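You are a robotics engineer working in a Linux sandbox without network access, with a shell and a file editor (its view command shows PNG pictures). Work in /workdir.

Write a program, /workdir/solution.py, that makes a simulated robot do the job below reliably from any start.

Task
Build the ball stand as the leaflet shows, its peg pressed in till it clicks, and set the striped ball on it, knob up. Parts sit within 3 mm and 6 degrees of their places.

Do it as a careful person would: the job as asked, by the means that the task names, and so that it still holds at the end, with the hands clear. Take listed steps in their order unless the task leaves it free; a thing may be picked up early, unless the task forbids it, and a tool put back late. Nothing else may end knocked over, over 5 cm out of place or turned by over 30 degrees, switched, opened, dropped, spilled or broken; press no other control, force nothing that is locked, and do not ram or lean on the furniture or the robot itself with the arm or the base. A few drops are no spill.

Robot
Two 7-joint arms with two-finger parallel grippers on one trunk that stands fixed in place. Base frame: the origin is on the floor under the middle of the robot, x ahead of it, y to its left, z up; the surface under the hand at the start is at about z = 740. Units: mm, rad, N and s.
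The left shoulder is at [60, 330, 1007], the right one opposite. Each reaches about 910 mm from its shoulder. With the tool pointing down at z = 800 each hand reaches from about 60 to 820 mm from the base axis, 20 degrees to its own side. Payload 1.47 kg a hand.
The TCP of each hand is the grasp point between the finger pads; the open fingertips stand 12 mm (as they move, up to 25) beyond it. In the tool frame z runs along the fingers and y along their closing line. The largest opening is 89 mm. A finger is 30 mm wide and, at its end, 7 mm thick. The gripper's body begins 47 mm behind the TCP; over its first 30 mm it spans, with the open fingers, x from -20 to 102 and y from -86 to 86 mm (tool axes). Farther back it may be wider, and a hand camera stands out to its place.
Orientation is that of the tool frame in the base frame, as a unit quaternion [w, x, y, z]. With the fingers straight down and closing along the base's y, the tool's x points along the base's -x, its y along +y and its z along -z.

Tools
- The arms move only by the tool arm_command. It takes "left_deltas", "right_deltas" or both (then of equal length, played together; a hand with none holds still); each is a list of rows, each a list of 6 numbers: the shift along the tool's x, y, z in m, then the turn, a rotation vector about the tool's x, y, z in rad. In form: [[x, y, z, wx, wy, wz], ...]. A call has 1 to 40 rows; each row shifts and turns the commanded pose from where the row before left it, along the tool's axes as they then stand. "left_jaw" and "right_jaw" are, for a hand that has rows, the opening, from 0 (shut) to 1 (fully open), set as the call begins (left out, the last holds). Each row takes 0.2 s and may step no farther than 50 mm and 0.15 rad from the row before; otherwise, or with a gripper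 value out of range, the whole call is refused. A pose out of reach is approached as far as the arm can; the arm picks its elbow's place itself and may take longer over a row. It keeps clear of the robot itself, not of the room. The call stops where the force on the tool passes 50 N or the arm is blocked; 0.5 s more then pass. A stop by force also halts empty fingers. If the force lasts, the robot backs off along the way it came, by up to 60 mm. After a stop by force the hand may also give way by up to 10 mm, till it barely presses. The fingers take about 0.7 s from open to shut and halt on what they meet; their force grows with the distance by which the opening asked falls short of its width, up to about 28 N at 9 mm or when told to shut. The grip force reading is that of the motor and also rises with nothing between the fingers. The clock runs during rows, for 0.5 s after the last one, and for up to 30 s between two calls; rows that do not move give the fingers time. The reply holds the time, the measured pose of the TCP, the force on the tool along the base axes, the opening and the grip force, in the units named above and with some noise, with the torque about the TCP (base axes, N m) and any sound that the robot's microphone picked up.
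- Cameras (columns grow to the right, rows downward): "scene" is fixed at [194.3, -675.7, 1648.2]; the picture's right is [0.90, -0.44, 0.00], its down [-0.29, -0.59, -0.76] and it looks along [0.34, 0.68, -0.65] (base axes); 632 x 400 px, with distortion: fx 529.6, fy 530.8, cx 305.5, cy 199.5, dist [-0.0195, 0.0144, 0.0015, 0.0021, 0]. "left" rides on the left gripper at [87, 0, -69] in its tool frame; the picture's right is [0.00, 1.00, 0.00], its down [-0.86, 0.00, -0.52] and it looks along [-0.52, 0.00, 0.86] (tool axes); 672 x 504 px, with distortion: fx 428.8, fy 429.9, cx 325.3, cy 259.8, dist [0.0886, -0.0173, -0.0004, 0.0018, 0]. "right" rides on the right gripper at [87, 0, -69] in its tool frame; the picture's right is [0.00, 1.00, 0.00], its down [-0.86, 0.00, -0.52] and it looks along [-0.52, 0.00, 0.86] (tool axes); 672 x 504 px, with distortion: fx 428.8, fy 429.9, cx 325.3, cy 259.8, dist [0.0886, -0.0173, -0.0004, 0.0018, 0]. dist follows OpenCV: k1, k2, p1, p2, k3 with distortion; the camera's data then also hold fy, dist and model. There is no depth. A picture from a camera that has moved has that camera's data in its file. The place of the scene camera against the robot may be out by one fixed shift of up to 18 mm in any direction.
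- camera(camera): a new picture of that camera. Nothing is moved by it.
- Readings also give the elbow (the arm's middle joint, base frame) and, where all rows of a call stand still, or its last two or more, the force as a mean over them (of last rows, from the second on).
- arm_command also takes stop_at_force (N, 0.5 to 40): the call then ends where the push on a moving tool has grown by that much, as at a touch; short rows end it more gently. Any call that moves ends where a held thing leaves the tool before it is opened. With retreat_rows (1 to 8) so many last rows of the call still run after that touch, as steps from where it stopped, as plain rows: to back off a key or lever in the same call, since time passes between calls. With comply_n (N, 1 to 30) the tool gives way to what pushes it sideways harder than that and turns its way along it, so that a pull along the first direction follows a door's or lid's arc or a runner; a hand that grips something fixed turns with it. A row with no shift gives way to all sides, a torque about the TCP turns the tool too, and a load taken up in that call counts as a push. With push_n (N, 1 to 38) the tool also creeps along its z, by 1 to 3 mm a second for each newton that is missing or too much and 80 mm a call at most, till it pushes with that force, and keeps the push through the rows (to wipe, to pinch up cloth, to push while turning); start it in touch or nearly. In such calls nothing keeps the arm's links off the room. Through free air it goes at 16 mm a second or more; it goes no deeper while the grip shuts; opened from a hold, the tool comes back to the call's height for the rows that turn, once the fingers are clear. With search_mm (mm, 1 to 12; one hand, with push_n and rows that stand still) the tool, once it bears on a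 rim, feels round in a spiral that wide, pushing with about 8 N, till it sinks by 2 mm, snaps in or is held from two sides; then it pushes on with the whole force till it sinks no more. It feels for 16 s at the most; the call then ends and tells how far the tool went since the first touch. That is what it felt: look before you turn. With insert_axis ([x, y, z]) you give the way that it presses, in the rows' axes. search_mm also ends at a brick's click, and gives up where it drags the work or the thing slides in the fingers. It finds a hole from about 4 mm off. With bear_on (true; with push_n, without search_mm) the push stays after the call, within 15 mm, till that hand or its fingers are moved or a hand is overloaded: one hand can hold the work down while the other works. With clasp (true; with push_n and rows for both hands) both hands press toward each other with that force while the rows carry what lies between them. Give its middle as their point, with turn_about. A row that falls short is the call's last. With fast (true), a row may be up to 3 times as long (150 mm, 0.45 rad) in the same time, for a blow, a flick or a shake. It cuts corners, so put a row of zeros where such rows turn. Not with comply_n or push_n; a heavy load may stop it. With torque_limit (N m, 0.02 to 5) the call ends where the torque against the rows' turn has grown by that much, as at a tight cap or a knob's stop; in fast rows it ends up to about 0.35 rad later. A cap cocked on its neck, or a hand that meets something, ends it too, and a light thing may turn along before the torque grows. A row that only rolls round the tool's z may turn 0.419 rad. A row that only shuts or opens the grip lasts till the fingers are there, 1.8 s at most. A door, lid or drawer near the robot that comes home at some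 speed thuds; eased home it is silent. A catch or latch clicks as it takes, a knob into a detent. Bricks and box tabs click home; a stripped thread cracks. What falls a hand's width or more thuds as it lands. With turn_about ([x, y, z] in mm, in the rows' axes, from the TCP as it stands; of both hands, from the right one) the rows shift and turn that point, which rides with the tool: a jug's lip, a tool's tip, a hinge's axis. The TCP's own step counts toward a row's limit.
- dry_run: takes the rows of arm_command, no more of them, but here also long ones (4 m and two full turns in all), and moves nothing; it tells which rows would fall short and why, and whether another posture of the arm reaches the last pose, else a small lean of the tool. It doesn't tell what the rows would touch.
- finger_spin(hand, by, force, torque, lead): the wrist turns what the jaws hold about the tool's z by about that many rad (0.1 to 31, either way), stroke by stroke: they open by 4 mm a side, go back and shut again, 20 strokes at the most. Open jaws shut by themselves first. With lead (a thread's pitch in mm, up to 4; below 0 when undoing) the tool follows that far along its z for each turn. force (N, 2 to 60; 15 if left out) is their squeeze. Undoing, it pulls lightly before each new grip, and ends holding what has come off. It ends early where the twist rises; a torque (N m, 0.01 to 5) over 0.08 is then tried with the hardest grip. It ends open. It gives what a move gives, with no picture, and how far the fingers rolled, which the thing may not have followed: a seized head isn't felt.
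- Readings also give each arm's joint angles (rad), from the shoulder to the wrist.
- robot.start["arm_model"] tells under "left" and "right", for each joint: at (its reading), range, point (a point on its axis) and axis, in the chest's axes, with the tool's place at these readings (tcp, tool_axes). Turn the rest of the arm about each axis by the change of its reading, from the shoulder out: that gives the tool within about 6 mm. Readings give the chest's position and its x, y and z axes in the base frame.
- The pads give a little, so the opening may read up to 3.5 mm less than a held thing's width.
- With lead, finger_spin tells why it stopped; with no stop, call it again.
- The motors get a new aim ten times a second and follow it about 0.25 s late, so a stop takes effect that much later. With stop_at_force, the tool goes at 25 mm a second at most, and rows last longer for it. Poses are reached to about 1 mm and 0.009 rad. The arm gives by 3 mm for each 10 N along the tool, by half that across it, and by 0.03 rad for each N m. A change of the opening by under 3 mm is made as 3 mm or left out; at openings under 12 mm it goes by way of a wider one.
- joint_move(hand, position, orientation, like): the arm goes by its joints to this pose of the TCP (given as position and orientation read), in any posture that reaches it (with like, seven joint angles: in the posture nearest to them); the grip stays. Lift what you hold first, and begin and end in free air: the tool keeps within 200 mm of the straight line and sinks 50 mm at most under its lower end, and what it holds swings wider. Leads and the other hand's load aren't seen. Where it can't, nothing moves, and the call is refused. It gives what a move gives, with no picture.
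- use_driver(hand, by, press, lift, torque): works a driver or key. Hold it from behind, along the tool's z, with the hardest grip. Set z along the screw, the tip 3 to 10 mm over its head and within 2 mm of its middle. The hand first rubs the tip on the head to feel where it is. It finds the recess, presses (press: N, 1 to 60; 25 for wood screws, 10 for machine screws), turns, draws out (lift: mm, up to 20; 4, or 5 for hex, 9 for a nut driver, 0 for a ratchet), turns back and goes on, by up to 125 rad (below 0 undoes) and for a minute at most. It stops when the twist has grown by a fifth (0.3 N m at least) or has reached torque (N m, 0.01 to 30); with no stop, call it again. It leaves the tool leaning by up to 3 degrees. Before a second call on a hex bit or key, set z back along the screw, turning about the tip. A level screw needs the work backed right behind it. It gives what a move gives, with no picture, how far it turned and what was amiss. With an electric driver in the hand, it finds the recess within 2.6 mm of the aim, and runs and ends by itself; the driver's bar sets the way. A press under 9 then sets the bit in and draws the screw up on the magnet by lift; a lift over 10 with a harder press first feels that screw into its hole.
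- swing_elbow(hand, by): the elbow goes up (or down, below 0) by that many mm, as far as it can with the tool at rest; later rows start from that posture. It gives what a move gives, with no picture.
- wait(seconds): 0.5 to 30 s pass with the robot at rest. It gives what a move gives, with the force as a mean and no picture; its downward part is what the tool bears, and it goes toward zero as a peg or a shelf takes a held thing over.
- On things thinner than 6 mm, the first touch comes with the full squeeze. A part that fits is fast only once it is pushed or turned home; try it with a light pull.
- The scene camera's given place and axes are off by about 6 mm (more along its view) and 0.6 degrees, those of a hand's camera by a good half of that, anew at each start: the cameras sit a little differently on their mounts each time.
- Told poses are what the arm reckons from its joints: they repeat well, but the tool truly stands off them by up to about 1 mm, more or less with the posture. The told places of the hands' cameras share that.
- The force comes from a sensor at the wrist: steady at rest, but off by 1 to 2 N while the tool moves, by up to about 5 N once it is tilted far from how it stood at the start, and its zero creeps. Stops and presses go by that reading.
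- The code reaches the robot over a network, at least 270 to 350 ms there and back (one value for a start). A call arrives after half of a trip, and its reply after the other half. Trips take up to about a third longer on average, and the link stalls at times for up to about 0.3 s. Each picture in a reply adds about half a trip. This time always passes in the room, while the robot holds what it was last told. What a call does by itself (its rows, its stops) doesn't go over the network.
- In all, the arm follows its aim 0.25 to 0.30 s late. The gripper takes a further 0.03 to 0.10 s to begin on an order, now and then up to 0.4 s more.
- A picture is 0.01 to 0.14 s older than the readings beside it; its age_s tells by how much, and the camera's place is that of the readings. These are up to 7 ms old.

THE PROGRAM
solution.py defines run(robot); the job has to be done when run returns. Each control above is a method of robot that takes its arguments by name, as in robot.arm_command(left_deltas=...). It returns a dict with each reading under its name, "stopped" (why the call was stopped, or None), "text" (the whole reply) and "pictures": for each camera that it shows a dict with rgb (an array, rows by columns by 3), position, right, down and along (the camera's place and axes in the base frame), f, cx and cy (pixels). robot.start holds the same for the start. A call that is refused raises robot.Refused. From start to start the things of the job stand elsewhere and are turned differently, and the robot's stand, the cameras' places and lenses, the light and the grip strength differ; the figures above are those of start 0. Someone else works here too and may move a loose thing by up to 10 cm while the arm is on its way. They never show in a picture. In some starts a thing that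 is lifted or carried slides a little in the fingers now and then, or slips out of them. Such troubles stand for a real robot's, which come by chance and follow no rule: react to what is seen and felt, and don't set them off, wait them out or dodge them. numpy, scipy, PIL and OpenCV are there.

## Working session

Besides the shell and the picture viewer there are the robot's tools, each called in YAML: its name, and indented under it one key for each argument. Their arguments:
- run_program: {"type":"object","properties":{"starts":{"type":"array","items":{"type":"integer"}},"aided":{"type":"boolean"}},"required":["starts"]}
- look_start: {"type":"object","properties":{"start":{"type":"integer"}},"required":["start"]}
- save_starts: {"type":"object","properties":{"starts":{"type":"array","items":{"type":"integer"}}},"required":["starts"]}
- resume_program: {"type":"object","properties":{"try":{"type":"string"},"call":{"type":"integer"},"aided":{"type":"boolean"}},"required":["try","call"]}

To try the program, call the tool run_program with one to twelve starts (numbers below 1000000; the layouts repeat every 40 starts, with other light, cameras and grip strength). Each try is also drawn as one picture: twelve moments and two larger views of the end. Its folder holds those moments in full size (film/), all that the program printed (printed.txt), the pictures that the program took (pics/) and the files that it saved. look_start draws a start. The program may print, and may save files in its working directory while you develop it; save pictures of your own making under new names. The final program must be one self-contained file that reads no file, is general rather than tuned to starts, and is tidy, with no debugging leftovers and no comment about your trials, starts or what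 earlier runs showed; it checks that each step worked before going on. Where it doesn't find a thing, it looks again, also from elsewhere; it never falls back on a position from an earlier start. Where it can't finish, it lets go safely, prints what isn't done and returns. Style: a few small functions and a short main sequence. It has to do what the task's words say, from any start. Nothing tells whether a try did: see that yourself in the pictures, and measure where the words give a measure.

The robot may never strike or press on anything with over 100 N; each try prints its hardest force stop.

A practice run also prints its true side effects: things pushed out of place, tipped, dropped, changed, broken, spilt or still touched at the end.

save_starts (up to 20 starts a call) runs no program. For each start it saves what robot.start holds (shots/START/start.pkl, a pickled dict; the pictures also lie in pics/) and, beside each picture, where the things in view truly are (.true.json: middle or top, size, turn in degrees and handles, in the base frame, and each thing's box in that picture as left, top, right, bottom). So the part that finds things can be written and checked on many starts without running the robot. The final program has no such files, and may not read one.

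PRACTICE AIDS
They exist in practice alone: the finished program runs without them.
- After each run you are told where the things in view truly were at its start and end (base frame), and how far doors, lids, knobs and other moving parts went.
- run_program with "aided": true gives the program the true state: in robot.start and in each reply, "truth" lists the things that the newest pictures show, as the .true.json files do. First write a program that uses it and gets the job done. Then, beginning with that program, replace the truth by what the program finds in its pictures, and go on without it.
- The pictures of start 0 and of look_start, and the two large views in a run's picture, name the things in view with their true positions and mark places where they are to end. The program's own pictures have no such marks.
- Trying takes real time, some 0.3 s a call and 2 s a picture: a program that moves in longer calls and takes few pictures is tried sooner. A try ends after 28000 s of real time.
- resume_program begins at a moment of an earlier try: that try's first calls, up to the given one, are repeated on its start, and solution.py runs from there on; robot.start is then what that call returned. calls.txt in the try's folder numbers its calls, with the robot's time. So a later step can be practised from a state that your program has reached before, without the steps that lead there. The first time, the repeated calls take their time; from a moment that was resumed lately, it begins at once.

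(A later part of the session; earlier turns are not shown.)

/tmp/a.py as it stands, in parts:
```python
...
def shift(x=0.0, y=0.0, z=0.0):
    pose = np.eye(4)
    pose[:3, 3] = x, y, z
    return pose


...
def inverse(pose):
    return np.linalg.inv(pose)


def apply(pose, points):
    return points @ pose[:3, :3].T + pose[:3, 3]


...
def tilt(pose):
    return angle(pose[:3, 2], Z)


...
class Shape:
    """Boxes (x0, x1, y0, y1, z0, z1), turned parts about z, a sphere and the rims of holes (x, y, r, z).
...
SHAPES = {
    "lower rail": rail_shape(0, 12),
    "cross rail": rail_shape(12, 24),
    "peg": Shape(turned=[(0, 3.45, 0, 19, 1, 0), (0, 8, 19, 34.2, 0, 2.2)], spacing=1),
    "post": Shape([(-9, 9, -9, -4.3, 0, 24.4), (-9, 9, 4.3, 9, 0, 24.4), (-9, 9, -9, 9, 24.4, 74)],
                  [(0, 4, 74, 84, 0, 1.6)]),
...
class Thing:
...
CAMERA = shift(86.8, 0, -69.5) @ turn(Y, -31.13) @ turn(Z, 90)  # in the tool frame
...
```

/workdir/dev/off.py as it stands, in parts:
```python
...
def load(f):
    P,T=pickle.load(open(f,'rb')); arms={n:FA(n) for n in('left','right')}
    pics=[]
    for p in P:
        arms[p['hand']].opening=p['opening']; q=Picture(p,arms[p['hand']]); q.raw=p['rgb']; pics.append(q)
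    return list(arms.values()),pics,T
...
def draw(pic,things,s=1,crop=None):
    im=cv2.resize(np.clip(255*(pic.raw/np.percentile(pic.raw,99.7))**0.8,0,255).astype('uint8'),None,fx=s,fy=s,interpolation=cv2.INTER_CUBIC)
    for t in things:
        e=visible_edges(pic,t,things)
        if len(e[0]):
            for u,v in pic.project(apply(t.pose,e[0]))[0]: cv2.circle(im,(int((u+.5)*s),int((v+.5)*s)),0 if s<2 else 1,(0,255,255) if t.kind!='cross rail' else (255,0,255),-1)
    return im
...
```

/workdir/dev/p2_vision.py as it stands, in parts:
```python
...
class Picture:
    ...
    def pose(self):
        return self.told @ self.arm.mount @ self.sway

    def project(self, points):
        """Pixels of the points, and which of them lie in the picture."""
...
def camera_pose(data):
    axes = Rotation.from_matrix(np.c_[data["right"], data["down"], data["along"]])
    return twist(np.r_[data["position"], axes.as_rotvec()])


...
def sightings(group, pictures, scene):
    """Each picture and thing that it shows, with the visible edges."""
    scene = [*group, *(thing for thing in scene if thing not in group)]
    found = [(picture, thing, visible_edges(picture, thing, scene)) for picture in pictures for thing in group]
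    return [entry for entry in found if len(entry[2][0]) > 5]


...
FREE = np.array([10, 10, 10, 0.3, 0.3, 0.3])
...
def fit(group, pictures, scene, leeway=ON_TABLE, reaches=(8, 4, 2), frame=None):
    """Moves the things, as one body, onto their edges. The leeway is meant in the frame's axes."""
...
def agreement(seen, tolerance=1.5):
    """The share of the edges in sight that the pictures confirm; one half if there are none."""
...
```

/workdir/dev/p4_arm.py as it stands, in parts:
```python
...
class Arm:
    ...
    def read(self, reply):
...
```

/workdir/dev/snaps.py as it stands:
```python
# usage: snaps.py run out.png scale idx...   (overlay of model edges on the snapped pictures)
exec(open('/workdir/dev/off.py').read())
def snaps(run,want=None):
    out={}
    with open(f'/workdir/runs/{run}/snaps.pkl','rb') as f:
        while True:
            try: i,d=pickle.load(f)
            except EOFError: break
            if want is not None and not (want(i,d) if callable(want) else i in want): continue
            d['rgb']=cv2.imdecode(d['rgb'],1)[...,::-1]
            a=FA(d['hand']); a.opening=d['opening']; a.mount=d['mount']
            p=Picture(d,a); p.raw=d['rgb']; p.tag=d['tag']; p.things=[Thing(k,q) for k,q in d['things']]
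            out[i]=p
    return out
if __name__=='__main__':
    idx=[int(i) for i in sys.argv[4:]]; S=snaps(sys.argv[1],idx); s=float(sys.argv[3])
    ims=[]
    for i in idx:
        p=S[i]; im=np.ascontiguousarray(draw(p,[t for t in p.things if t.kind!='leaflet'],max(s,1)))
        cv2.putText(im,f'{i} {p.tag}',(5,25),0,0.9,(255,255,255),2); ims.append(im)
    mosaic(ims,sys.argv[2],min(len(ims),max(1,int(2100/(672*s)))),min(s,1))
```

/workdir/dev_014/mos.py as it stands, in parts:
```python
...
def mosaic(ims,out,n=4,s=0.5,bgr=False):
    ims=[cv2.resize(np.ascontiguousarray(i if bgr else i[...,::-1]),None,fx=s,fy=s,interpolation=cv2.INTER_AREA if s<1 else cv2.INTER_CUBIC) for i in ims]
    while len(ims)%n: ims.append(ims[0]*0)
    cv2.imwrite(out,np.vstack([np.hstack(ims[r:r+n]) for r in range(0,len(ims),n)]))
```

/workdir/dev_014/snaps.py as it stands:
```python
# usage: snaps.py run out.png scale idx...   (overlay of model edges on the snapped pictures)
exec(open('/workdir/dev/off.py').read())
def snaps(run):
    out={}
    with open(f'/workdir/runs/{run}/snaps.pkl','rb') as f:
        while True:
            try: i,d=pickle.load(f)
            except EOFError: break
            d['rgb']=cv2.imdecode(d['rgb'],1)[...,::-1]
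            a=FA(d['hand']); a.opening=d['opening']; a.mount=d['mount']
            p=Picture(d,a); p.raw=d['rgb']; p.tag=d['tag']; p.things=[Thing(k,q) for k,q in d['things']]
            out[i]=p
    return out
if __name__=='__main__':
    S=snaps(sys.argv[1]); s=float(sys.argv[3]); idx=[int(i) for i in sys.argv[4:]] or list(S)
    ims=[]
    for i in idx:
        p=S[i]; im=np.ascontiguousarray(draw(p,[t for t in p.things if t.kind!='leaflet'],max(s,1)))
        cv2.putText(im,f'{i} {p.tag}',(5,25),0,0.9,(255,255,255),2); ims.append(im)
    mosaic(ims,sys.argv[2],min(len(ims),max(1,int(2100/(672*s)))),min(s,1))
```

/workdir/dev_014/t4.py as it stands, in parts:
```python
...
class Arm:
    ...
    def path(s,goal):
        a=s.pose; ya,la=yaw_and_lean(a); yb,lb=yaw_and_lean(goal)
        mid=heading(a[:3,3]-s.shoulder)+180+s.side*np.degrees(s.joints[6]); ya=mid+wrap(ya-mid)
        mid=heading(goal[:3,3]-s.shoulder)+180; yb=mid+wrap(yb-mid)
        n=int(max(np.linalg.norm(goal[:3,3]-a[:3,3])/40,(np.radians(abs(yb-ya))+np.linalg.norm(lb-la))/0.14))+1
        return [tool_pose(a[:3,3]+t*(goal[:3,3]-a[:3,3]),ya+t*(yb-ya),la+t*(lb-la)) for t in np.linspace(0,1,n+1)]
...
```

```bash
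cd /workdir; grep -n -E "MOVE|TROUBLE|RESULT|LOST|PRESS" runs/025_start151/log.txt | cut -c1-200; awk '$1>=3200' runs/025_start151/log.txt | grep -v -E "picture|adopt" | tail -120 | cut -c1-230 | grep -v "call . .*open 88.8" | head -90
```

```text
101: 753 MOVE lower rail left final cost 0.0 [629.  -1. 740.] tilt 0 lean 0 -> [380. 240. 740.] tilt 0 lean 0
136: 816 RESULT lower rail [-0.58 -0.25 -0.    0.   -0.   -0.39] | vs truth [ 0.2  1.6 -0. ] yaw 0.6 tilt 0.0/0.0
138: 827 MOVE cross rail left final cost 1.9 [688. 107. 740.] tilt 0 lean 0 -> [380. 241. 740.] tilt 0 lean 0
155:1080 LOST cross rail time_s: 204.2
178:1084 TROUBLE the cross rail slipped out of the fingers
261:1252 MOVE cross rail left final cost 2.8 [685. 106. 740.] tilt 0 lean 0 -> [380. 240. 740.] tilt 0 lean 0
270:1292 TROUBLE the cross rail is not where it should be
353:1494 MOVE cross rail left stop cost 0.9 [587. 104. 740.] tilt 0 lean 10 -> [650.  40. 740.] tilt 0 lean 10
388:1551 RESULT cross rail [ 1.15 -0.2   0.    0.    0.    0.17] | vs truth [0.7 1.  0. ] yaw 0.2 tilt 0.0/0.0
390:1558 MOVE cross rail left final cost 2.8 [651.  39. 740.] tilt 0 lean 0 -> [380. 240. 740.] tilt 0 lean 0
406:1585 LOST cross rail time_s: 575.0
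429:1589 TROUBLE the cross rail slipped out of the fingers
512:1759 MOVE cross rail left final cost 3.6 [654.  41. 740.] tilt 0 lean 0 -> [381. 240. 740.] tilt 0 lean 0
552:1840 RESULT cross rail [-0.09 -0.1  -0.   -0.   -0.    0.02] | vs truth [0.5 1.4 0. ] yaw -0.4 tilt 0.0/0.0
554:1859 MOVE peg left stop cost 1.2 [486. -14. 748.] tilt 90 lean 0 -> [462. -12. 748.] tilt 90 lean 0
589:1913 TROUBLE the peg is not where it should be
673:2057 MOVE peg left final cost 15.8 [459. -16. 748.] tilt 90 lean 50 -> [381. 240. 754.] tilt 0 lean 40
713:2149 RESULT peg [-0.96  0.19 -0.01 -0.    0.    0.03] | vs truth [1.  0.7 0.1] yaw 32.5 tilt 0.0/0.0
720:2174 PRESS 0.19
725:2190 MOVE post left final cost 0.0 [617. 255. 740.] tilt 0 lean 0 -> [345. 201. 740.] tilt 0 lean 0
765:2259 RESULT post [ 0.47 -0.16  0.    0.    0.   -0.06] | vs truth [ 0.8  1.5 -0. ] yaw 0.3 tilt 0.0/0.0
767:2265 MOVE post left final cost 0.9 [544. 164. 740.] tilt 0 lean 0 -> [421. 278. 740.] tilt 0 lean 0
807:2337 RESULT post [-0.79 -0.7  -0.   -0.   -0.    0.17] | vs truth [-0.2  0.9 -0. ] yaw 0.2 tilt 0.0/0.0
809:2344 MOVE post left final cost 1.2 [683. 192. 740.] tilt 0 lean 10 -> [345. 279. 740.] tilt 0 lean 10
875:2457 RESULT post [ 0.47  0.65  0.   -0.   -0.    0.14] | vs truth [ 1.2  0.9 -0. ] yaw 0.7 tilt 0.0/0.0
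877:2463 MOVE post left final cost 0.0 [503. 137. 740.] tilt 0 lean 0 -> [421. 201. 740.] tilt 0 lean 0
918:2530 RESULT post [-0.38 -0.56 -0.    0.   -0.    0.53] | vs truth [ 0.6  1.2 -0.1] yaw 0.8 tilt 0.0/0.0
920:2538 MOVE top ring right final cost 2.0 [ 757. -141.  740.] tilt 0 lean 0 -> [383. 239. 814.] tilt 0 lean 0
958:2607 RESULT top ring [-0.22 -0.32 -0.01  0.    0.    0.17] | vs truth [ 0.3  1.  -0. ] yaw 0.3 tilt 0.0/0.0
960:2620 MOVE ball right stop cost 12.6 [ 683. -309.  789.] tilt 125 lean 17 -> [384. 240. 856.] tilt 60 lean 50
1000:2682 TROUBLE the ball has slid in the fingers
1065:2824 MOVE ball right final cost 13.9 [ 682. -296.  788.] tilt 96 lean 47 -> [385. 240. 856.] tilt 0 lean 50
1067:2837 MOVE ball right final cost 15.4 [ 682. -296.  788.] tilt 96 lean 57 -> [385. 240. 856.] tilt 0 lean 40
1084:2875 LOST ball time_s: 1518.5
1107:2879 TROUBLE the ball slipped out of the fingers
1172:3018 MOVE ball left final cost 4.3 [502. 139. 788.] tilt 58 lean 28 -> [385. 240. 856.] tilt 0 lean 30
1189:3059 LOST ball time_s: 1672.9
1212:3063 TROUBLE the ball slipped out of the fingers
1277:3222 MOVE ball left stop cost 11.8 [579. 162. 789.] tilt 125 lean 7 -> [383. 241. 856.] tilt 60 lean 60
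1290:3247 TROUBLE the ball is not where it should be
1355:3413 MOVE ball left stop cost 11.8 [579. 162. 789.] tilt 125 lean 7 -> [383. 241. 856.] tilt 60 lean 60
1368:3438 TROUBLE the fingers did not get round the ball
chest axes: [[1.0, 0.0, 0.0], [0.0, 1.0, 0.0], [0.0, 0.0, 1.0]]
stopped in row 2 (left hand): the held thing left the tool; the commanded pose is now the measured one
left_position: [430.0, 479.9, 1030.2]
left_orientation: [-0.001, 1.0, 0.0, 0.0]
left_wrist_force: [0.3, -0.8, 0.4]
left_moment: [0.11, 0.05, -0.03]
left_opening: 88.5
left_grip_force: 0.0
left_joint angles: [-0.377, -0.269, -0.007, 2.138, -0.003, 1.272, -0.38]
left_elbow: [34.9, 320.1, 1303.0]
right_position: [465.5, 66.6, 919.5]
right_orientation: [-0.274, 0.938, -0.117, -0.179]
right_wrist_force: [-1.5, -0.4, 0.3]
right_moment: [-0.01, -0.19, -0.11]
right_opening: 0.0
right_grip_force: 22.7
right_joint angles: [0.354, 0.342, 0.227, 1.866, 0.721, 0.995, 0.393]
right_elbow: [192.8, -268.0, 1266.1]
right joints allow a turn about the tool's z of: [2.618, -4.538]
chest position: [0.2, 0.1, 1007.0]
chest axes: [[1.0, 0.0, 0.0], [0.0, 1.0, 0.0], [0.0, 0.0, 1.0]]
stopped in row 19 (right hand): the held thing left the tool; the commanded pose is now the measured one
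left_position: [458.4, 202.1, 946.4]
left_orientation: [0.145, 0.9, -0.399, 0.095]
left_wrist_force: [0.6, -0.4, 0.1]
left_moment: [0.07, 0.08, -0.06]
left_opening: 0.0
left_grip_force: 20.1
left_joint angles: [0.11, -0.223, 0.052, 2.388, 0.438, 0.911, -0.932]
left_elbow: [45.9, 329.1, 1304.0]
right_position: [429.8, -479.9, 1029.9]
right_orientation: [0.001, 1.0, -0.001, 0.001]
right_wrist_force: [-0.3, -0.1, 0.4]
right_moment: [0.01, -0.04, 0.01]
right_opening: 88.9
right_grip_force: 0.0
right_joint angles: [-0.37, -0.271, -0.014, 2.14, -0.005, 1.271, -0.379]
right_elbow: [33.9, -321.1, 1303.0]
left joints allow a turn about the tool's z of: [2.094, -4.014]
chest position: [0.2, 0.1, 1007.0]
chest axes: [[1.0, 0.0, 0.0], [0.0, 1.0, 0.0], [0.0, 0.0, 1.0]]
stopped in row 5 (left hand): the held thing left the tool; the commanded pose is now the measured one
3202 find sphere try_out 27 0.84 [579.7  161.77 788.13]
3207 still ball 0.87 | vs truth [1.7 1.1 0.7] yaw 4.6 tilt 125.0/124.0
3207 THING leaflet [812.97 224.66 740.  ] yaw -3.5 tilt 27.0  | vs truth [-26.3  -4.5  -0.9] yaw -0.5 tilt 27.0/0.0
3207 THING top ring [383.19 240.52 813.99] yaw -44.7 tilt 0.0  | vs truth [ 1.2  0.5 -0. ] yaw 0.3 tilt 0.0/0.0
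3207 THING lower rail [383.62 240.82 740.  ] yaw -134.7 tilt 0.0  | vs truth [1.6 1.8 0. ] yaw -0.7 tilt 0.0/0.0
3207 THING block [ 526.44 -154.43  740.  ] yaw -0.0 tilt 0.0  | vs truth [ 1.4  0.6 -0. ] yaw -0.0 tilt 0.0/0.0
3207 THING cork ring [ 576.76 -314.36  740.  ] yaw 0.9 tilt 0.0  | vs truth [1.8 0.6 0. ] yaw 0.9 tilt 0.0/0.0
3207 THING post [345.65 202.42 740.01] yaw -134.7 tilt 0.0  | vs truth [0.7 2.4 0. ] yaw -0.7 tilt 0.0/0.0
3207 THING post [421.59 279.22 739.99] yaw -134.7 tilt 0.0  | vs truth [ 1.6  1.2 -0. ] yaw 0.3 tilt 0.0/0.0
3207 THING post [344.39 278.27 740.  ] yaw 135.2 tilt 0.0  | vs truth [ 0.4  1.3 -0. ] yaw 0.2 tilt 0.0/0.0
3207 THING post [421.06 202.21 739.97] yaw 135.2 tilt 0.0  | vs truth [ 1.1  1.2 -0. ] yaw 0.2 tilt 0.0/1.0
3207 THING cross rail [382.73 240.24 739.98] yaw 135.2 tilt 0.0  | vs truth [ 0.7  1.2 -0. ] yaw 0.2 tilt 0.0/0.0
3207 THING peg [382.73 240.24 744.98] yaw 135.2 tilt 0.0  | vs truth [0.7 1.2 0.1] yaw 33.2 tilt 0.0/0.0
3207 THING ball [578.76 161.8  788.66] yaw 6.6 tilt 125.0 new | vs truth [1.7 1.1 0.7] yaw 4.6 tilt 125.0/124.0
3222 MOVE ball left stop cost 11.8 [579. 162. 789.] tilt 125 lean 7 -> [383. 241. 856.] tilt 60 lean 60
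3228   call l 1810.2 [646.8 142.4 850.1] err [ 1.3 -0.9 -1.2 -0.1  0.  -0.1] F [0.1, -0.4, 0.6] open 33.6 0.1   
3230 track ['ball'] 0.59 [ 0.36 -2.6  -1.35 -2.06 -0.07 -0.  ] | vs truth [-0.9 -0.6 -0. ] yaw -21.2 tilt 124.7/124.0
3233   call l 1814.1 [642.3 144.1 815.9] err [ 1.   0.  -1.3 -0.1  0.3 -0.1] F [0.2, -0.7, 0.9] open 33.6 0.0 8  
3235 track ['ball'] 0.57 [-17.63   1.84   0.76   1.63   7.48   0.  ] | vs truth [ 8.6 -2.3 12.8] yaw -19.4 tilt 132.3/124.0
3238   call l 1818.0 [647.2 147.  783. ] err [-0.  -0.2 -1.   0.1  0.2 -0.3] F [0.1, -0.7, 1.0] open 33.6 0.0 8  
3240   call l 1819.7 [646.1 148.  777. ] err [ 0.  -0.4 -0.8  0.1  0.2 -0.3] F [0.3, -0.6, 0.8] open 33.6 0.1 8  
3242 track ['ball'] 0.27 [ 3.42 -2.67 -2.48 -2.51  0.94  0.  ] | vs truth [ 4.  -3.3 11.6] yaw -19.2 tilt 132.9/124.0
3245   call l 1823.0 [646.2 148.  776.7] err [ 0.  -0.1 -0.5  0.1  0.2 -0.3] F [0.3, -0.6, 0.8] open 33.6 0.0   
3247   call l 1824.9 [661.9 138.5 855.2] err [ 0.1 -0.8 -0.6 -0.1  0.4 -0. ] F [0.3, -0.7, 0.9] open 33.6 0.1   
3247 TROUBLE the ball is not where it should be
3252   call l 1829.2 [ 428.5  480.5 1028.3] err [-1.5 -0.5  1.7 -0.2  0.3 -0. ] F [0.3, -0.5, 0.5] open 88.5 0.1   
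3258   call l 1833.4 [ 362.3  270.1 1044.3] err [-0.2 -0.1  0.7  0.2 -0.2  0.1] F [-0.1, -0.6, 0.3] open 88.5 0.0   
3262   call l 1836.4 [ 441.2  339.7 1035.5] err [-0.3  0.3  0.1 -0.1 -0.5  0.1] F [-0.5, -0.9, 0.6] open 88.5 0.2   
3267   call l 1840.2 [ 681.5  340.4 1033.8] err [-0.9 -0.4  1.7  0.2 -0.4  0.2] F [-0.5, -0.8, 0.5] open 88.5 0.1   
3272   call l 1844.3 [ 681.4  207.1 1030.3] err [-1.1 -0.1 -0.   0.3  0.1  0.3] F [-0.8, -1.1, 0.8] open 88.5 0.1   
3277   call l 1848.3 [ 681.2   69.2 1034.4] err [-0.8  0.8  1.   0.3 -0.3 -0.1] F [-0.3, -0.6, 0.3] open 88.5 0.0   
3281   call l 1851.9 [ 441.6   70.1 1035.7] err [ 0.2 -0.1  0.1  0.1 -0.4  0.3] F [-0.3, -0.6, 0.1] open 88.5 0.0   
3285   call l 1854.8 [ 362.1  110.4 1046.1] err [ 0.2 -0.4 -1.1 -0.3 -0.2  0.2] F [-0.1, -0.7, 0.3] open 88.5 0.0   
3293   call l 1862.3 [ 480.7  197.4 1019.8] err [ 1.6 -1.8  0.7  0.1  0.3 -0.1] F [0.3, -0.6, 0.5] open 88.5 0.0   
3298   call l 1866.6 [587.9 116.4 979.6] err [ 0.4  2.1  0.9 -0.6 -0.2 -0. ] F [0.3, -0.5, 0.5] open 88.5 0.1   
3307   call l 1874.0 [617.7 310.7 978.8] err [-2.5 -2.3  1.7  0.8 -0.  -0.1] F [0.0, -0.5, 0.7] open 88.5 0.0   
3313   call l 1879.5 [ 429.8  477.7 1030.3] err [-0.2  2.3 -0.3 -0.2 -0.2  0.1] F [0.3, -0.5, 0.5] open 88.5 0.2   
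3321   call r 1885.9 [ 362.3 -270.  1045. ] err [ 0.1 -0.   0.1  0.3  0.3  0. ] F [0.1, -0.4, 0.6] open 88.9 0.0   
3326   call r 1888.9 [ 441.3 -340.6 1036.2] err [ 0.2  0.6 -0.4  0.2  0.3  0.2] F [0.1, -0.8, 0.8] open 88.9 0.1   
3331   call r 1892.7 [ 681.9 -339.4 1035.6] err [ 0.4 -0.6  0.4  0.2  0.1 -0.1] F [0.1, -0.6, 0.5] open 88.9 0.2   
3336   call r 1896.6 [ 682.4 -206.7 1032.1] err [ 0.5 -0.8 -1.   0.4  0.   0.1] F [0.4, -1.3, 0.3] open 88.9 0.1   
3340   call r 1900.7 [ 681.2  -69.6 1036.2] err [ 0.1 -0.4 -0.5  0.1  0.   0. ] F [0.0, -0.7, 0.6] open 88.9 0.0   
3345   call r 1904.5 [ 441.5  -70.8 1036.7] err [ 0.6  0.8 -0.8  0.   0.3  0. ] F [0.3, -0.8, 0.4] open 88.9 0.0   
3350   call r 1907.5 [ 361.8 -110.6 1045.1] err [-0.3  0.6 -0.2  0.1  0.3  0.1] F [0.2, -0.5, 0.4] open 88.9 0.1   
3357   call r 1914.9 [ 480.8 -200.3 1020.2] err [ 0.5 -0.8  0.3 -0.3  0.1 -0. ] F [-0.1, 0.0, 0.3] open 88.9 0.1   
3363   call r 1919.3 [ 589.8 -117.2  980.3] err [-0.4 -0.2  0.2  0.2 -0.1 -0. ] F [-0.1, 0.0, 0.1] open 88.9 0.1   
3371   call r 1926.6 [ 619.6 -315.6  980.8] err [ 2.4  0.4 -0.3 -0.3 -0.1 -0.2] F [-0.1, 0.1, 0.3] open 88.9 0.0   
3377   call r 1931.9 [ 429.  -481.4 1032.4] err [-1.   1.4 -2.4 -0.1 -0.2  0. ] F [0.1, 0.0, 0.2] open 88.9 0.1   
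```

```bash
cd /workdir; sed -n '1277,1292p;1355,1370p' runs/025_start151/log.txt | cut -c1-200; cd dev; python - <<'EOF'
exec(open('snaps.py').read().split("if __name__")[0])
S=snaps('025_start151',lambda i,d:d['tag']!='survey' and i>230)
print([(i,p.tag) for i,p in S.items()])
EOF
```

```text
3222 MOVE ball left stop cost 11.8 [579. 162. 789.] tilt 125 lean 7 -> [383. 241. 856.] tilt 60 lean 60
3228   call l 1810.2 [646.8 142.4 850.1] err [ 1.3 -0.9 -1.2 -0.1  0.  -0.1] F [0.1, -0.4, 0.6] open 33.6 0.1   
3230 picture 257
3230 track ['ball'] 0.59 [ 0.36 -2.6  -1.35 -2.06 -0.07 -0.  ] | vs truth [-0.9 -0.6 -0. ] yaw -21.2 tilt 124.7/124.0
3233   call l 1814.1 [642.3 144.1 815.9] err [ 1.   0.  -1.3 -0.1  0.3 -0.1] F [0.2, -0.7, 0.9] open 33.6 0.0 8  
3235 picture 258
3235 track ['ball'] 0.57 [-17.63   1.84   0.76   1.63   7.48   0.  ] | vs truth [ 8.6 -2.3 12.8] yaw -19.4 tilt 132.3/124.0
3238   call l 1818.0 [647.2 147.  783. ] err [-0.  -0.2 -1.   0.1  0.2 -0.3] F [0.1, -0.7, 1.0] open 33.6 0.0 8  
3240   call l 1819.7 [646.1 148.  777. ] err [ 0.  -0.4 -0.8  0.1  0.2 -0.3] F [0.3, -0.6, 0.8] open 33.6 0.1 8  
3242 picture 259
3242 track ['ball'] 0.27 [ 3.42 -2.67 -2.48 -2.51  0.94  0.  ] | vs truth [ 4.  -3.3 11.6] yaw -19.2 tilt 132.9/124.0
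3245   call l 1823.0 [646.2 148.  776.7] err [ 0.  -0.1 -0.5  0.1  0.2 -0.3] F [0.3, -0.6, 0.8] open 33.6 0.0   
3247   call l 1824.9 [661.9 138.5 855.2] err [ 0.1 -0.8 -0.6 -0.1  0.4 -0. ] F [0.3, -0.7, 0.9] open 33.6 0.1   
3247 TROUBLE the ball is not where it should be
3252   call l 1829.2 [ 428.5  480.5 1028.3] err [-1.5 -0.5  1.7 -0.2  0.3 -0. ] F [0.3, -0.5, 0.5] open 88.5 0.1   
3258   call l 1833.4 [ 362.3  270.1 1044.3] err [-0.2 -0.1  0.7  0.2 -0.2  0.1] F [-0.1, -0.6, 0.3] open 88.5 0.0   
3413 MOVE ball left stop cost 11.8 [579. 162. 789.] tilt 125 lean 7 -> [383. 241. 856.] tilt 60 lean 60
3419   call l 1959.7 [644.3 142.4 847.2] err [-0.6  0.1  2.1  0.1 -0.2 -0.1] F [0.4, -0.4, 0.7] open 33.6 0.0   
3421 picture 280
3421 track ['ball'] 0.65 [ 9.47  1.59 -0.96  1.15 -3.43 -0.  ] | vs truth [ 5.3 -1.7  8.3] yaw -20.4 tilt 128.1/124.0
3424   call l 1963.4 [648.3 143.9 817.5] err [-0.1 -0.5  1.3 -0.   0.2 -0. ] F [0.5, -0.4, 0.9] open 33.6 0.0 8  
3426 picture 281
3426 track ['ball'] 0.52 [ 7.88  0.57  0.42  0.4  -6.36  0.  ] | vs truth [ 9.4 -3.4 13. ] yaw -19.0 tilt 134.3/124.0
3429   call l 1967.4 [646.1 147.9 779.2] err [-0.5 -0.5  0.5 -0.  -0.4  0.2] F [0.7, -0.5, 0.9] open 33.6 0.0 8  
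3431   call l 1969.1 [645.1 147.9 773.3] err [ 0.   0.3  0.4 -0.  -0.3  0.2] F [0.4, -0.5, 0.9] open 33.6 0.1 8  
3433 picture 282
3433 track ['ball'] 0.33 [-11.47  -1.25  -1.03  -0.99   6.03   0.  ] | vs truth [ 1.9 -0.3  6.8] yaw -20.3 tilt 128.5/124.0
3436   call l 1972.3 [645.1 148.2 773.5] err [ 0.1  0.1  0.  -0.  -0.3  0.2] F [0.4, -0.5, 0.9] open 33.6 0.1   
3438   call l 1974.1 [663.7 136.7 851.1] err [-0.3 -0.2 -0.6  0.   0.   0. ] F [0.4, -0.4, 1.2] open 33.6 0.0   
3438 TROUBLE the fingers did not get round the ball
3441   call l 1978.3 [ 430.2  479.9 1030.9] err [ 0.2  0.1 -0.9  0.2 -0.1 -0.1] F [0.4, -0.5, 0.5] open 88.5 0.1   
[(233, 'hover'), (234, 'hover'), (235, 'before'), (236, 'gripped'), (257, 'hover'), (258, 'hover'), (259, 'not there'), (280, 'hover'), (281, 'hover'), (282, 'before')]
```

```bash
cd /workdir/dev; python snaps.py 025_start151 ../v/m.png 1 257 258 259 280 281 282
```

```text
(no output)
```

View /workdir/v/m.png

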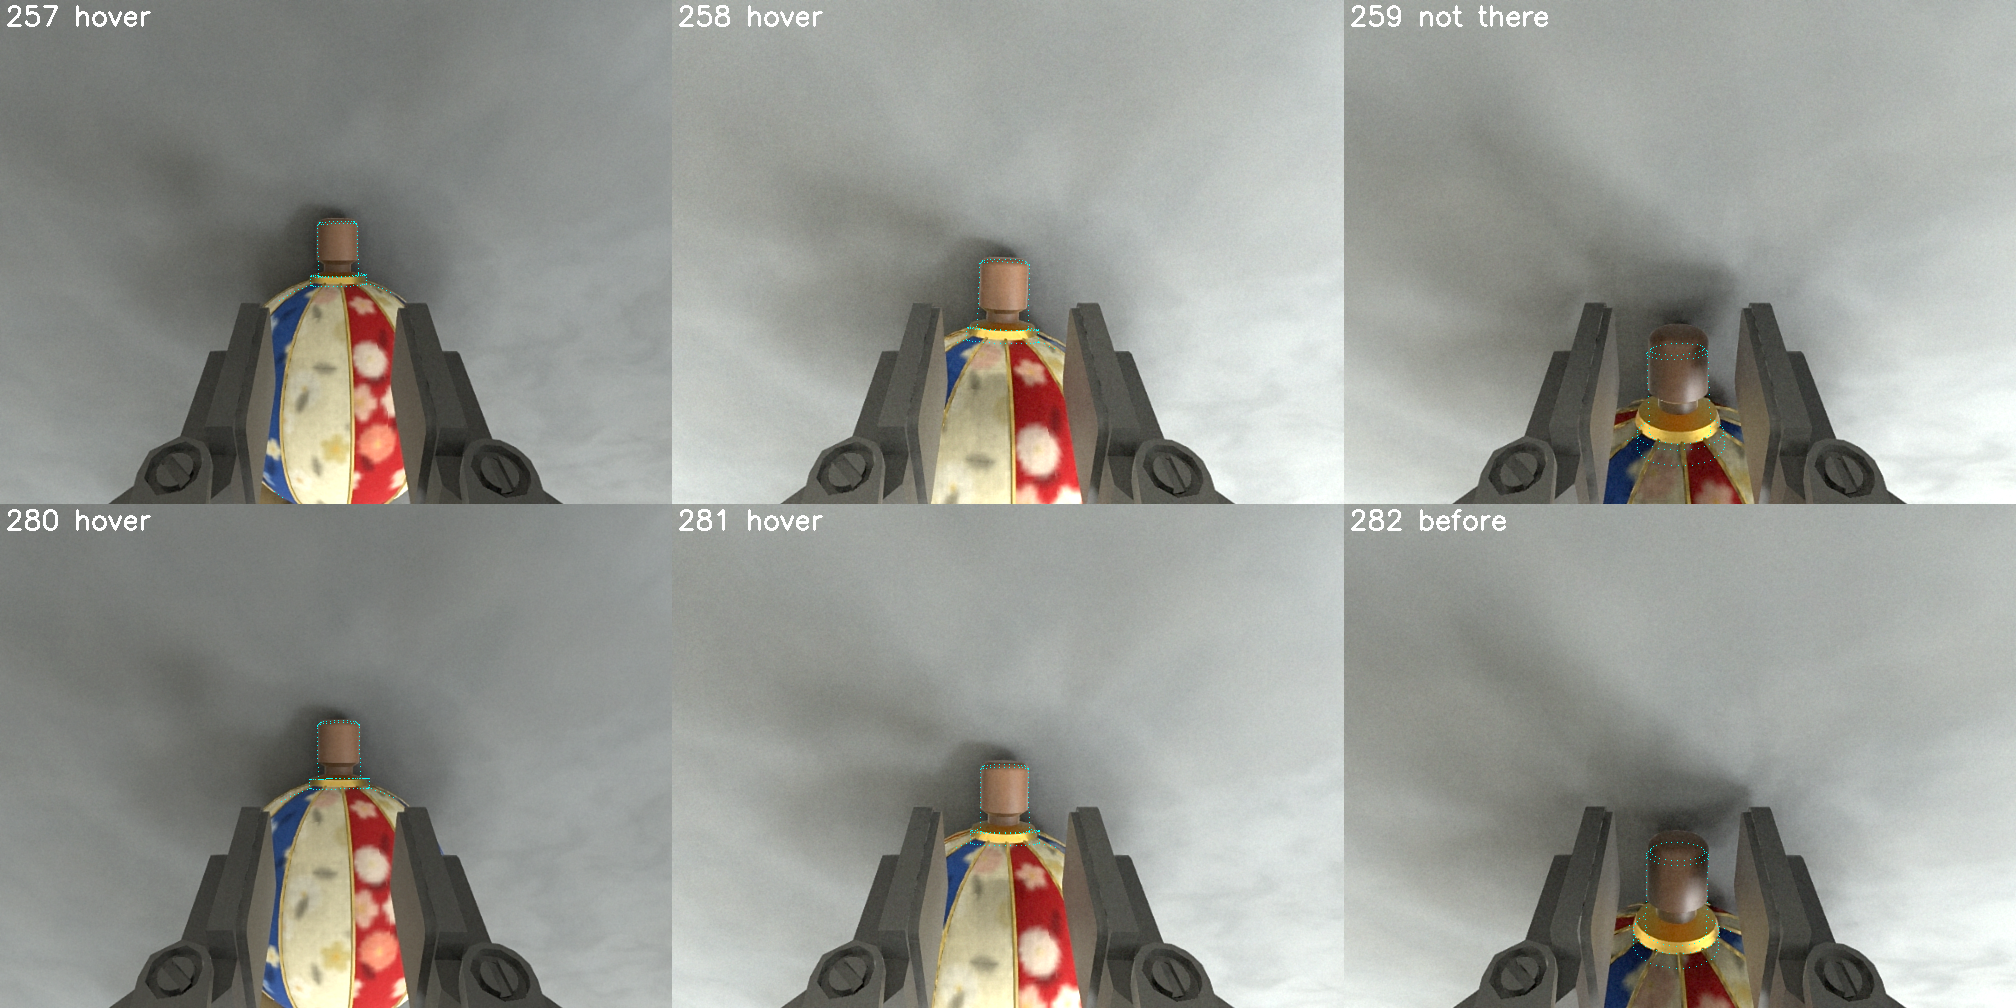

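```bash
cd /workdir/dev; cat > t_knob.py <<'EOF'
exec(open('snaps.py').read().split("if __name__")[0])
LOG=lambda *a:None
S=snaps('025_start151',lambda i,d:i>=237)
ball0=[t for t in S[256].things if t.kind=='ball'][0]
pics=[S[i] for i in range(237,283) if i in S]
near=[S[i] for i in (257,258,259,280,281,282)]
def model(p):
    return Shape(turned=[(0,p[0],p[1],p[2],0,0),(0,p[3],p[2],p[4],0,0),(0,p[5],p[4],p[6],p[7],p[8])],sphere=48,spacing=1)
b=Thing('ball',ball0.pose.copy())
print('old',fit([b],pics,[],FREE,(6,3,2)),[round(agreement(sightings([b],[p],[])),2) for p in near],b.pose[:3,3],tilt(b.pose))
p=np.array([12.5,46.5,50.5,6,56,8.9,74,1,1.5])
def score(p):
    SHAPES['ball']=model(p); return agreement(sightings([b],near,[]),1.0)
for it in range(3):
    SHAPES['ball']=model(p); fit([b],pics,[],FREE,(6,3,2))
    for k in range(9):
        c=[(score(p+d*np.eye(9)[k]),d) for d in np.array([-1.5,-1,-.5,-.25,0,.25,.5,1,1.5])*(0.5 if it==2 else 1) if p[k]+d>=0]
        p[k]+=max(c)[1]
    print(p,score(p),b.pose[:3,3],tilt(b.pose))
ims=[]
for q in near[:3]:
    im=draw(q,[b],4); u,v=(q.project(apply(b.pose,58*Z))[0]*4).astype(int); ims.append(np.ascontiguousarray(im[v-330:v+330,u-330:u+330]))
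mosaic(ims,'../v/m.png',3,1)
EOF
python t_knob.py
```

```text
old 0.7829227313654911 [np.float64(0.53), np.float64(0.5), np.float64(0.42), np.float64(0.47), np.float64(0.48), np.float64(0.44)] [578.64 161.9  788.89] 124.53782890121491
[12.5  46.5  49.5   6.   55.5   8.9  74.    0.75  1.75] 0.4864521375715544 [578.68 161.9  788.79] 124.21887157931839
[12.   46.25 49.25  6.   55.5   8.9  74.    0.75  2.  ] 0.5234438251424808 [578.76 161.89 788.64] 124.278515220328
[11.88 45.75 49.25  6.12 55.5   8.9  73.88  0.62  2.  ] 0.5400152900690619 [578.81 161.87 788.54] 124.20268056612936
```

View /workdir/v/m.png

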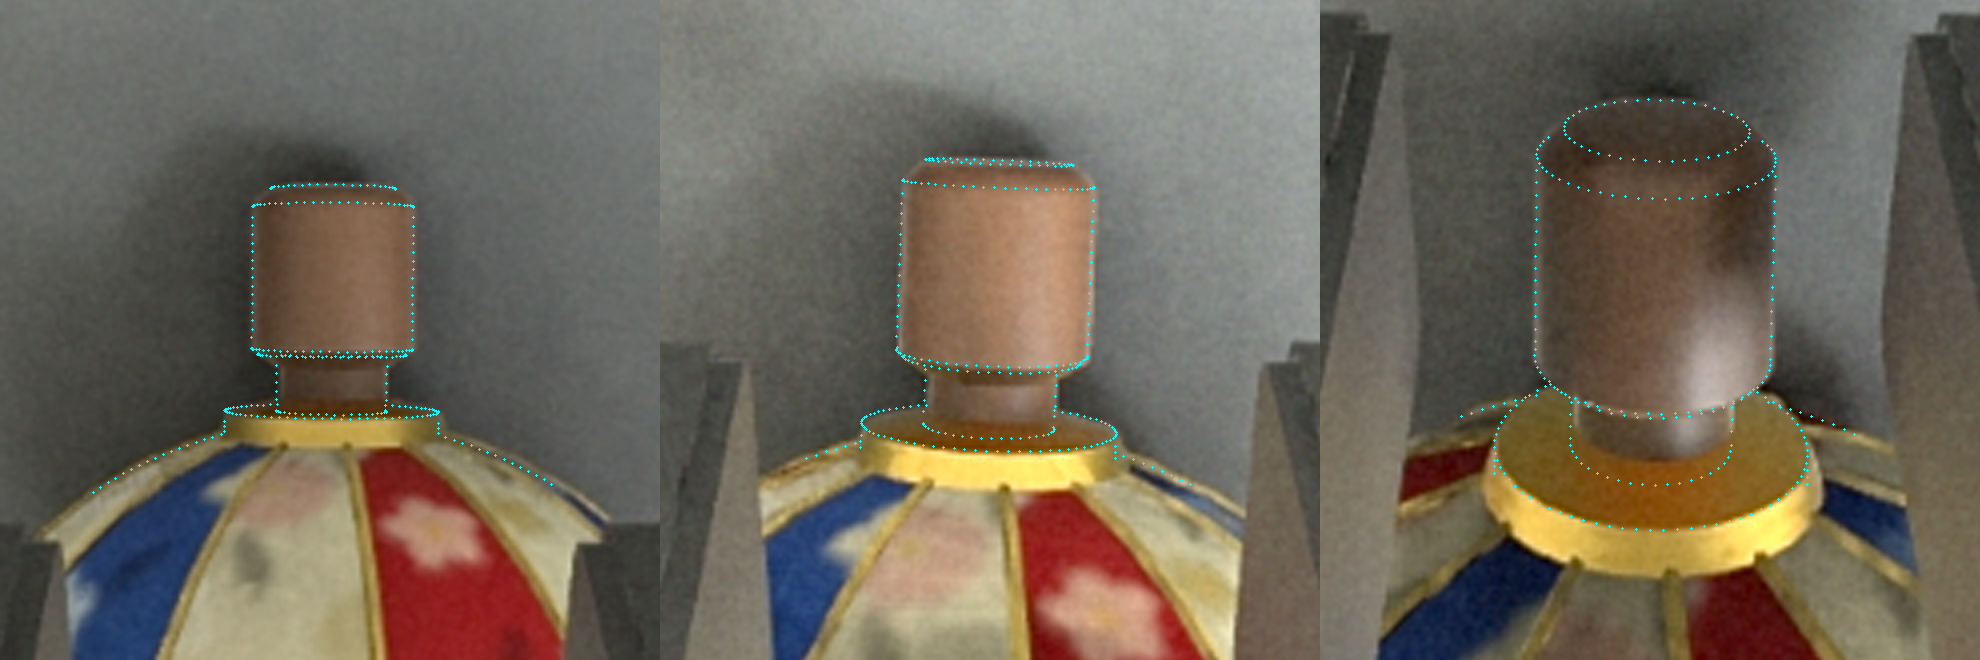

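```bash
cd /workdir/dev; cat > t_ball.py <<'EOF'
exec(open('snaps.py').read().split("if __name__")[0])
LOG=lambda *a:None
OLD=SHAPES['ball']
NEW=Shape(turned=[(0, 12.2, 46.6, 49.5, 0, 0), (0, 6, 49.5, 55, 0, 0), (0, 8.9, 55, 74, 1.2, 1.6)], sphere=48, spacing=2)
ROLL=np.array([10,10,0.01,0.3,0.3,0.3])
def index(run):
    out=[]
    with open(f'/workdir/runs/{run}/snaps.pkl','rb') as f:
        while True:
            try: i,d=pickle.load(f)
            except EOFError: break
            b=[q for k,q in d['things'] if k=='ball']
            tool=camera_pose(d)@inverse(CAMERA)
            out.append((i,d['tag'],b[0] if b else None,tool))
    return out
for r in sorted(glob.glob('../runs/025_*'))+sorted(glob.glob('../runs/022_*')):
    run=os.path.basename(r); I=index(run); groups=[]; ref=None; cur=None
    for i,tag,b,tool in I:
        if b is None: continue
        if tag in('survey','after'): ref=b; cur=None
        elif tag in('hover','before','not there') and ref is not None and np.linalg.norm(apply(tool,18*Z)-apply(b,63*Z))<100 and np.linalg.norm(apply(inverse(tool),apply(b,63*Z))[:2])<18:
            if cur is None: cur=[]; groups.append((ref,cur))
            cur.append(i)
    if not groups: continue
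    S=snaps(run,lambda i,d:any(i in g for _,g in groups))
    for ref,g in groups:
        print(run,g,'tilt %.0f'%tilt(ref))
        for name,shape,lee in (('old',OLD,FREE),('new',NEW,FREE),('newz',NEW,ROLL)):
            SHAPES['ball']=shape; b=Thing('ball',ref.copy()); line=[]
            for i in g:
                p=S[i]; sc=[t for t in p.things if t.kind!='ball']
                s=fit([b],[p],sc,lee,(12,6,3,2) if p.tag=='hover' else (6,3,2),shift(*b.pose[:3,3]))
                line.append('%.2f knob %4.1f c %4.1f'%(s,np.linalg.norm(apply(b.pose,63*Z)-apply(ref,63*Z)),np.linalg.norm((b.pose-ref)[:3,3])))
            print('    %5s'%name,' | '.join(line))
EOF
OMP_NUM_THREADS=1 python t_ball.py
```

```text
025_start140 [78, 79, 80] tilt 0
      old 0.83 knob  0.4 c  0.5 | 0.79 knob  0.1 c  0.5 | 0.74 knob  0.4 c  0.5
      new 0.83 knob  0.3 c  0.5 | 0.78 knob  0.3 c  0.5 | 0.71 knob  0.1 c  0.4
     newz 0.84 knob  0.2 c  0.4 | 0.78 knob  0.4 c  0.5 | 0.72 knob  0.1 c  0.4
025_start141 [95, 96, 97] tilt 0
      old 0.84 knob  0.7 c  0.7 | 0.81 knob  0.7 c  0.3 | 0.73 knob  0.5 c  0.5
      new 0.85 knob  0.6 c  0.7 | 0.81 knob  0.4 c  0.3 | 0.72 knob  0.2 c  0.5
     newz 0.85 knob  0.4 c  0.3 | 0.81 knob  0.4 c  0.2 | 0.72 knob  0.2 c  0.4
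025_start145 [78, 79, 80] tilt 0
      old 0.85 knob  1.3 c  0.9 | 0.81 knob  1.5 c  0.9 | 0.75 knob  1.4 c  0.9
      new 0.84 knob  1.1 c  0.9 | 0.79 knob  1.1 c  1.0 | 0.73 knob  1.0 c  1.0
     newz 0.84 knob  0.7 c  0.6 | 0.78 knob  0.8 c  0.8 | 0.71 knob  0.2 c  0.5
025_start149 [86, 87, 88] tilt 0
      old 0.83 knob  0.8 c  0.5 | 0.78 knob  1.1 c  0.7 | 0.69 knob  1.3 c  0.7
      new 0.82 knob  0.7 c  0.5 | 0.79 knob  0.9 c  0.7 | 0.72 knob  0.9 c  0.7
     newz 0.82 knob  0.7 c  0.5 | 0.78 knob  0.9 c  0.7 | 0.72 knob  0.8 c  0.7
025_start151 [184, 185, 186] tilt 125
      old 0.61 knob  2.1 c  2.3 | 0.52 knob  1.0 c  4.5 | 0.47 knob  1.0 c  2.0
      new 0.66 knob  0.8 c  1.0 | 0.63 knob  1.5 c  3.0 | 0.45 knob  2.7 c  5.4
     newz 0.62 knob  4.2 c  1.8 | 0.61 knob  0.9 c  0.2 | 0.43 knob  1.1 c  2.0
025_start151 [209, 210, 211] tilt 96
      old 0.73 knob  1.9 c  0.9 | 0.65 knob  2.6 c  1.1 | 0.56 knob  2.4 c  1.2
      new 0.76 knob  1.4 c  1.0 | 0.71 knob  1.7 c  1.1 | 0.61 knob  1.8 c  1.2
     newz 0.76 knob  1.6 c  1.1 | 0.70 knob  1.5 c  1.0 | 0.61 knob  1.9 c  1.2
025_start151 [233, 234, 235] tilt 58
      old 0.76 knob  0.4 c  0.4 | 0.75 knob  0.7 c  0.5 | 0.60 knob  1.0 c  0.6
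      new 0.76 knob  0.3 c  0.4 | 0.73 knob  0.4 c  0.5 | 0.64 knob  0.2 c  0.6
     newz 0.76 knob  0.5 c  0.4 | 0.72 knob  0.6 c  0.4 | 0.65 knob  0.8 c  0.5
025_start151 [257, 258, 259] tilt 125
      old 0.57 knob  1.5 c  3.0 | 0.59 knob  8.9 c 17.2 | 0.27 knob  7.0 c 17.2
      new 0.68 knob  1.2 c  3.5 | 0.61 knob  6.6 c 16.0 | 0.33 knob  3.7 c  9.3
     newz 0.69 knob  0.5 c  0.4 | 0.71 knob  1.6 c  0.8 | 0.51 knob  1.2 c  0.6
025_start151 [280, 281, 282] tilt 125
      old 0.68 knob  6.1 c 11.0 | 0.52 knob  8.0 c 18.8 | 0.26 knob  5.1 c 21.3
      new 0.72 knob  3.8 c  7.8 | 0.55 knob  4.8 c 15.8 | 0.30 knob  3.7 c 10.9
     newz 0.68 knob  0.5 c  0.3 | 0.68 knob  1.3 c  0.6 | 0.48 knob  0.8 c  0.8
025_start155 [78, 79, 80] tilt 103
      old 0.63 knob  3.8 c  0.8 | 0.58 knob  5.8 c  1.0 | 0.61 knob  1.9 c  0.6
      new 0.70 knob  2.4 c  0.8 | 0.65 knob  4.0 c  0.9 | 0.60 knob  2.1 c  0.7
     newz 0.69 knob  2.1 c  0.5 | 0.63 knob  3.2 c  0.4 | 0.58 knob  1.6 c  0.4
025_start158 [93, 94, 95] tilt 0
      old 0.80 knob  0.4 c  0.5 | 0.74 knob  0.4 c  0.1 | 0.67 knob  0.5 c  0.2
      new 0.84 knob  0.4 c  0.5 | 0.78 knob  0.4 c  0.1 | 0.71 knob  0.1 c  0.2
     newz 0.85 knob  0.3 c  0.5 | 0.79 knob  0.4 c  0.1 | 0.70 knob  0.1 c  0.2
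025_start158 [107, 108, 109] tilt 1
      old 0.82 knob  0.9 c  0.6 | 0.77 knob  0.8 c  0.6 | 0.74 knob  0.8 c  0.6
      new 0.82 knob  0.7 c  0.6 | 0.78 knob  0.6 c  0.6 | 0.73 knob  0.5 c  0.6
     newz 0.82 knob  0.6 c  0.5 | 0.78 knob  0.6 c  0.6 | 0.72 knob  0.4 c  0.5
025_start161 [116, 117, 118] tilt 0
      old 0.88 knob  0.3 c  0.4 | 0.79 knob  0.3 c  0.4 | 0.69 knob  0.8 c  0.3
      new 0.86 knob  0.4 c  0.3 | 0.81 knob  0.4 c  0.5 | 0.69 knob  0.4 c  0.4
     newz 0.87 knob  0.4 c  0.3 | 0.81 knob  0.4 c  0.4 | 0.69 knob  0.5 c  0.3
025_start167 [116, 117, 118] tilt 0
      old 0.83 knob  0.6 c  0.6 | 0.79 knob  0.7 c  0.8 | 0.76 knob  0.5 c  0.4
      new 0.84 knob  0.5 c  0.6 | 0.80 knob  0.6 c  0.8 | 0.74 knob  0.2 c  0.4
     newz 0.84 knob  0.5 c  0.6 | 0.80 knob  0.6 c  0.8 | 0.74 knob  0.2 c  0.4
025_start170 [92, 93, 94] tilt 0
      old 0.81 knob  0.4 c  0.3 | 0.78 knob  0.5 c  0.1 | 0.70 knob  0.5 c  0.1
      new 0.85 knob  0.4 c  0.3 | 0.80 knob  0.5 c  0.1 | 0.73 knob  0.2 c  0.2
     newz 0.85 knob  0.4 c  0.3 | 0.80 knob  0.4 c  0.1 | 0.73 knob  0.2 c  0.2
025_start179 [78, 79, 80] tilt 0
      old 0.83 knob  0.9 c  0.3 | 0.79 knob  1.2 c  0.4 | 0.74 knob  1.1 c  0.4
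      new 0.81 knob  0.6 c  0.3 | 0.77 knob  0.8 c  0.4 | 0.72 knob  0.8 c  0.5
     newz 0.81 knob  0.5 c  0.2 | 0.77 knob  0.7 c  0.4 | 0.72 knob  0.2 c  0.2
022_start62 [97, 98, 99] tilt 0
      old 0.81 knob  1.0 c  0.7 | 0.77 knob  1.3 c  0.8 | 0.72 knob  1.0 c  0.4
      new 0.83 knob  0.7 c  0.7 | 0.80 knob  0.9 c  0.8 | 0.73 knob  0.6 c  0.4
     newz 0.83 knob  0.8 c  0.7 | 0.80 knob  0.9 c  0.8 | 0.73 knob  0.5 c  0.4
022_start66 [107, 108, 109] tilt 0
      old 0.85 knob  0.4 c  0.5 | 0.81 knob  0.6 c  0.2 | 0.72 knob  0.9 c  0.4
      new 0.85 knob  0.4 c  0.5 | 0.80 knob  0.3 c  0.2 | 0.72 knob  0.6 c  0.5
     newz 0.85 knob  0.4 c  0.5 | 0.80 knob  0.3 c  0.2 | 0.72 knob  0.3 c  0.4
022_start66 [114, 115, 116] tilt 0
      old 0.84 knob  0.4 c  0.3 | 0.81 knob  0.4 c  0.2 | 0.74 knob  0.5 c  0.4
      new 0.82 knob  0.3 c  0.4 | 0.80 knob  0.1 c  0.2 | 0.71 knob  0.2 c  0.4
     newz 0.82 knob  0.3 c  0.4 | 0.79 knob  0.1 c  0.2 | 0.71 knob  0.2 c  0.3
022_start68 [90, 91, 92] tilt 0
      old 0.80 knob  1.0 c  0.6 | 0.74 knob  0.7 c  0.6 | 0.72 knob  0.7 c  0.5
      new 0.83 knob  0.6 c  0.5 | 0.79 knob  0.7 c  0.6 | 0.73 knob  0.7 c  0.5
     newz 0.83 knob  0.6 c  0.5 | 0.79 knob  0.7 c  0.6 | 0.73 knob  0.6 c  0.5
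022_start69 [100, 101, 102] tilt 0
      old 0.81 knob  0.9 c  0.5 | 0.77 knob  1.2 c  0.8 | 0.69 knob  1.3 c  0.7
      new 0.80 knob  0.8 c  0.5 | 0.77 knob  1.0 c  0.8 | 0.69 knob  1.0 c  0.8
     newz 0.79 knob  0.6 c  0.3 | 0.76 knob  0.6 c  0.3 | 0.68 knob  0.5 c  0.3
022_start70 [99, 100, 101] tilt 0
      old 0.83 knob  0.6 c  0.2 | 0.80 knob  0.7 c  0.5 | 0.71 knob  1.1 c  0.5
      new 0.85 knob  0.5 c  0.2 | 0.82 knob  0.6 c  0.5 | 0.74 knob  0.8 c  0.5
     newz 0.85 knob  0.5 c  0.2 | 0.81 knob  0.4 c  0.4 | 0.74 knob  0.8 c  0.5
022_start72 [151, 152, 153] tilt 0
      old 0.85 knob  0.7 c  0.5 | 0.83 knob  0.9 c  0.7 | 0.75 knob  0.7 c  0.7
      new 0.84 knob  0.5 c  0.6 | 0.81 knob  0.6 c  0.7 | 0.74 knob  0.7 c  0.7
     newz 0.84 knob  0.5 c  0.5 | 0.81 knob  0.6 c  0.7 | 0.73 knob  0.7 c  0.7
022_start79 [81, 82, 83] tilt 0
      old 0.82 knob  1.0 c  0.8 | 0.77 knob  1.1 c  0.8 | 0.75 knob  1.2 c  0.8
      new 0.83 knob  0.8 c  0.8 | 0.78 knob  0.9 c  0.9 | 0.73 knob  0.9 c  0.9
     newz 0.82 knob  0.2 c  0.4 | 0.77 knob  0.3 c  0.4 | 0.72 knob  0.4 c  0.4
022_start90 [136, 137, 138] tilt 0
      old 0.82 knob  0.2 c  0.2 | 0.80 knob  0.6 c  0.3 | 0.73 knob  0.9 c  0.3
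      new 0.85 knob  0.3 c  0.2 | 0.81 knob  0.5 c  0.3 | 0.74 knob  0.5 c  0.4
     newz 0.85 knob  0.2 c  0.1 | 0.81 knob  0.5 c  0.2 | 0.74 knob  0.2 c  0.1
```

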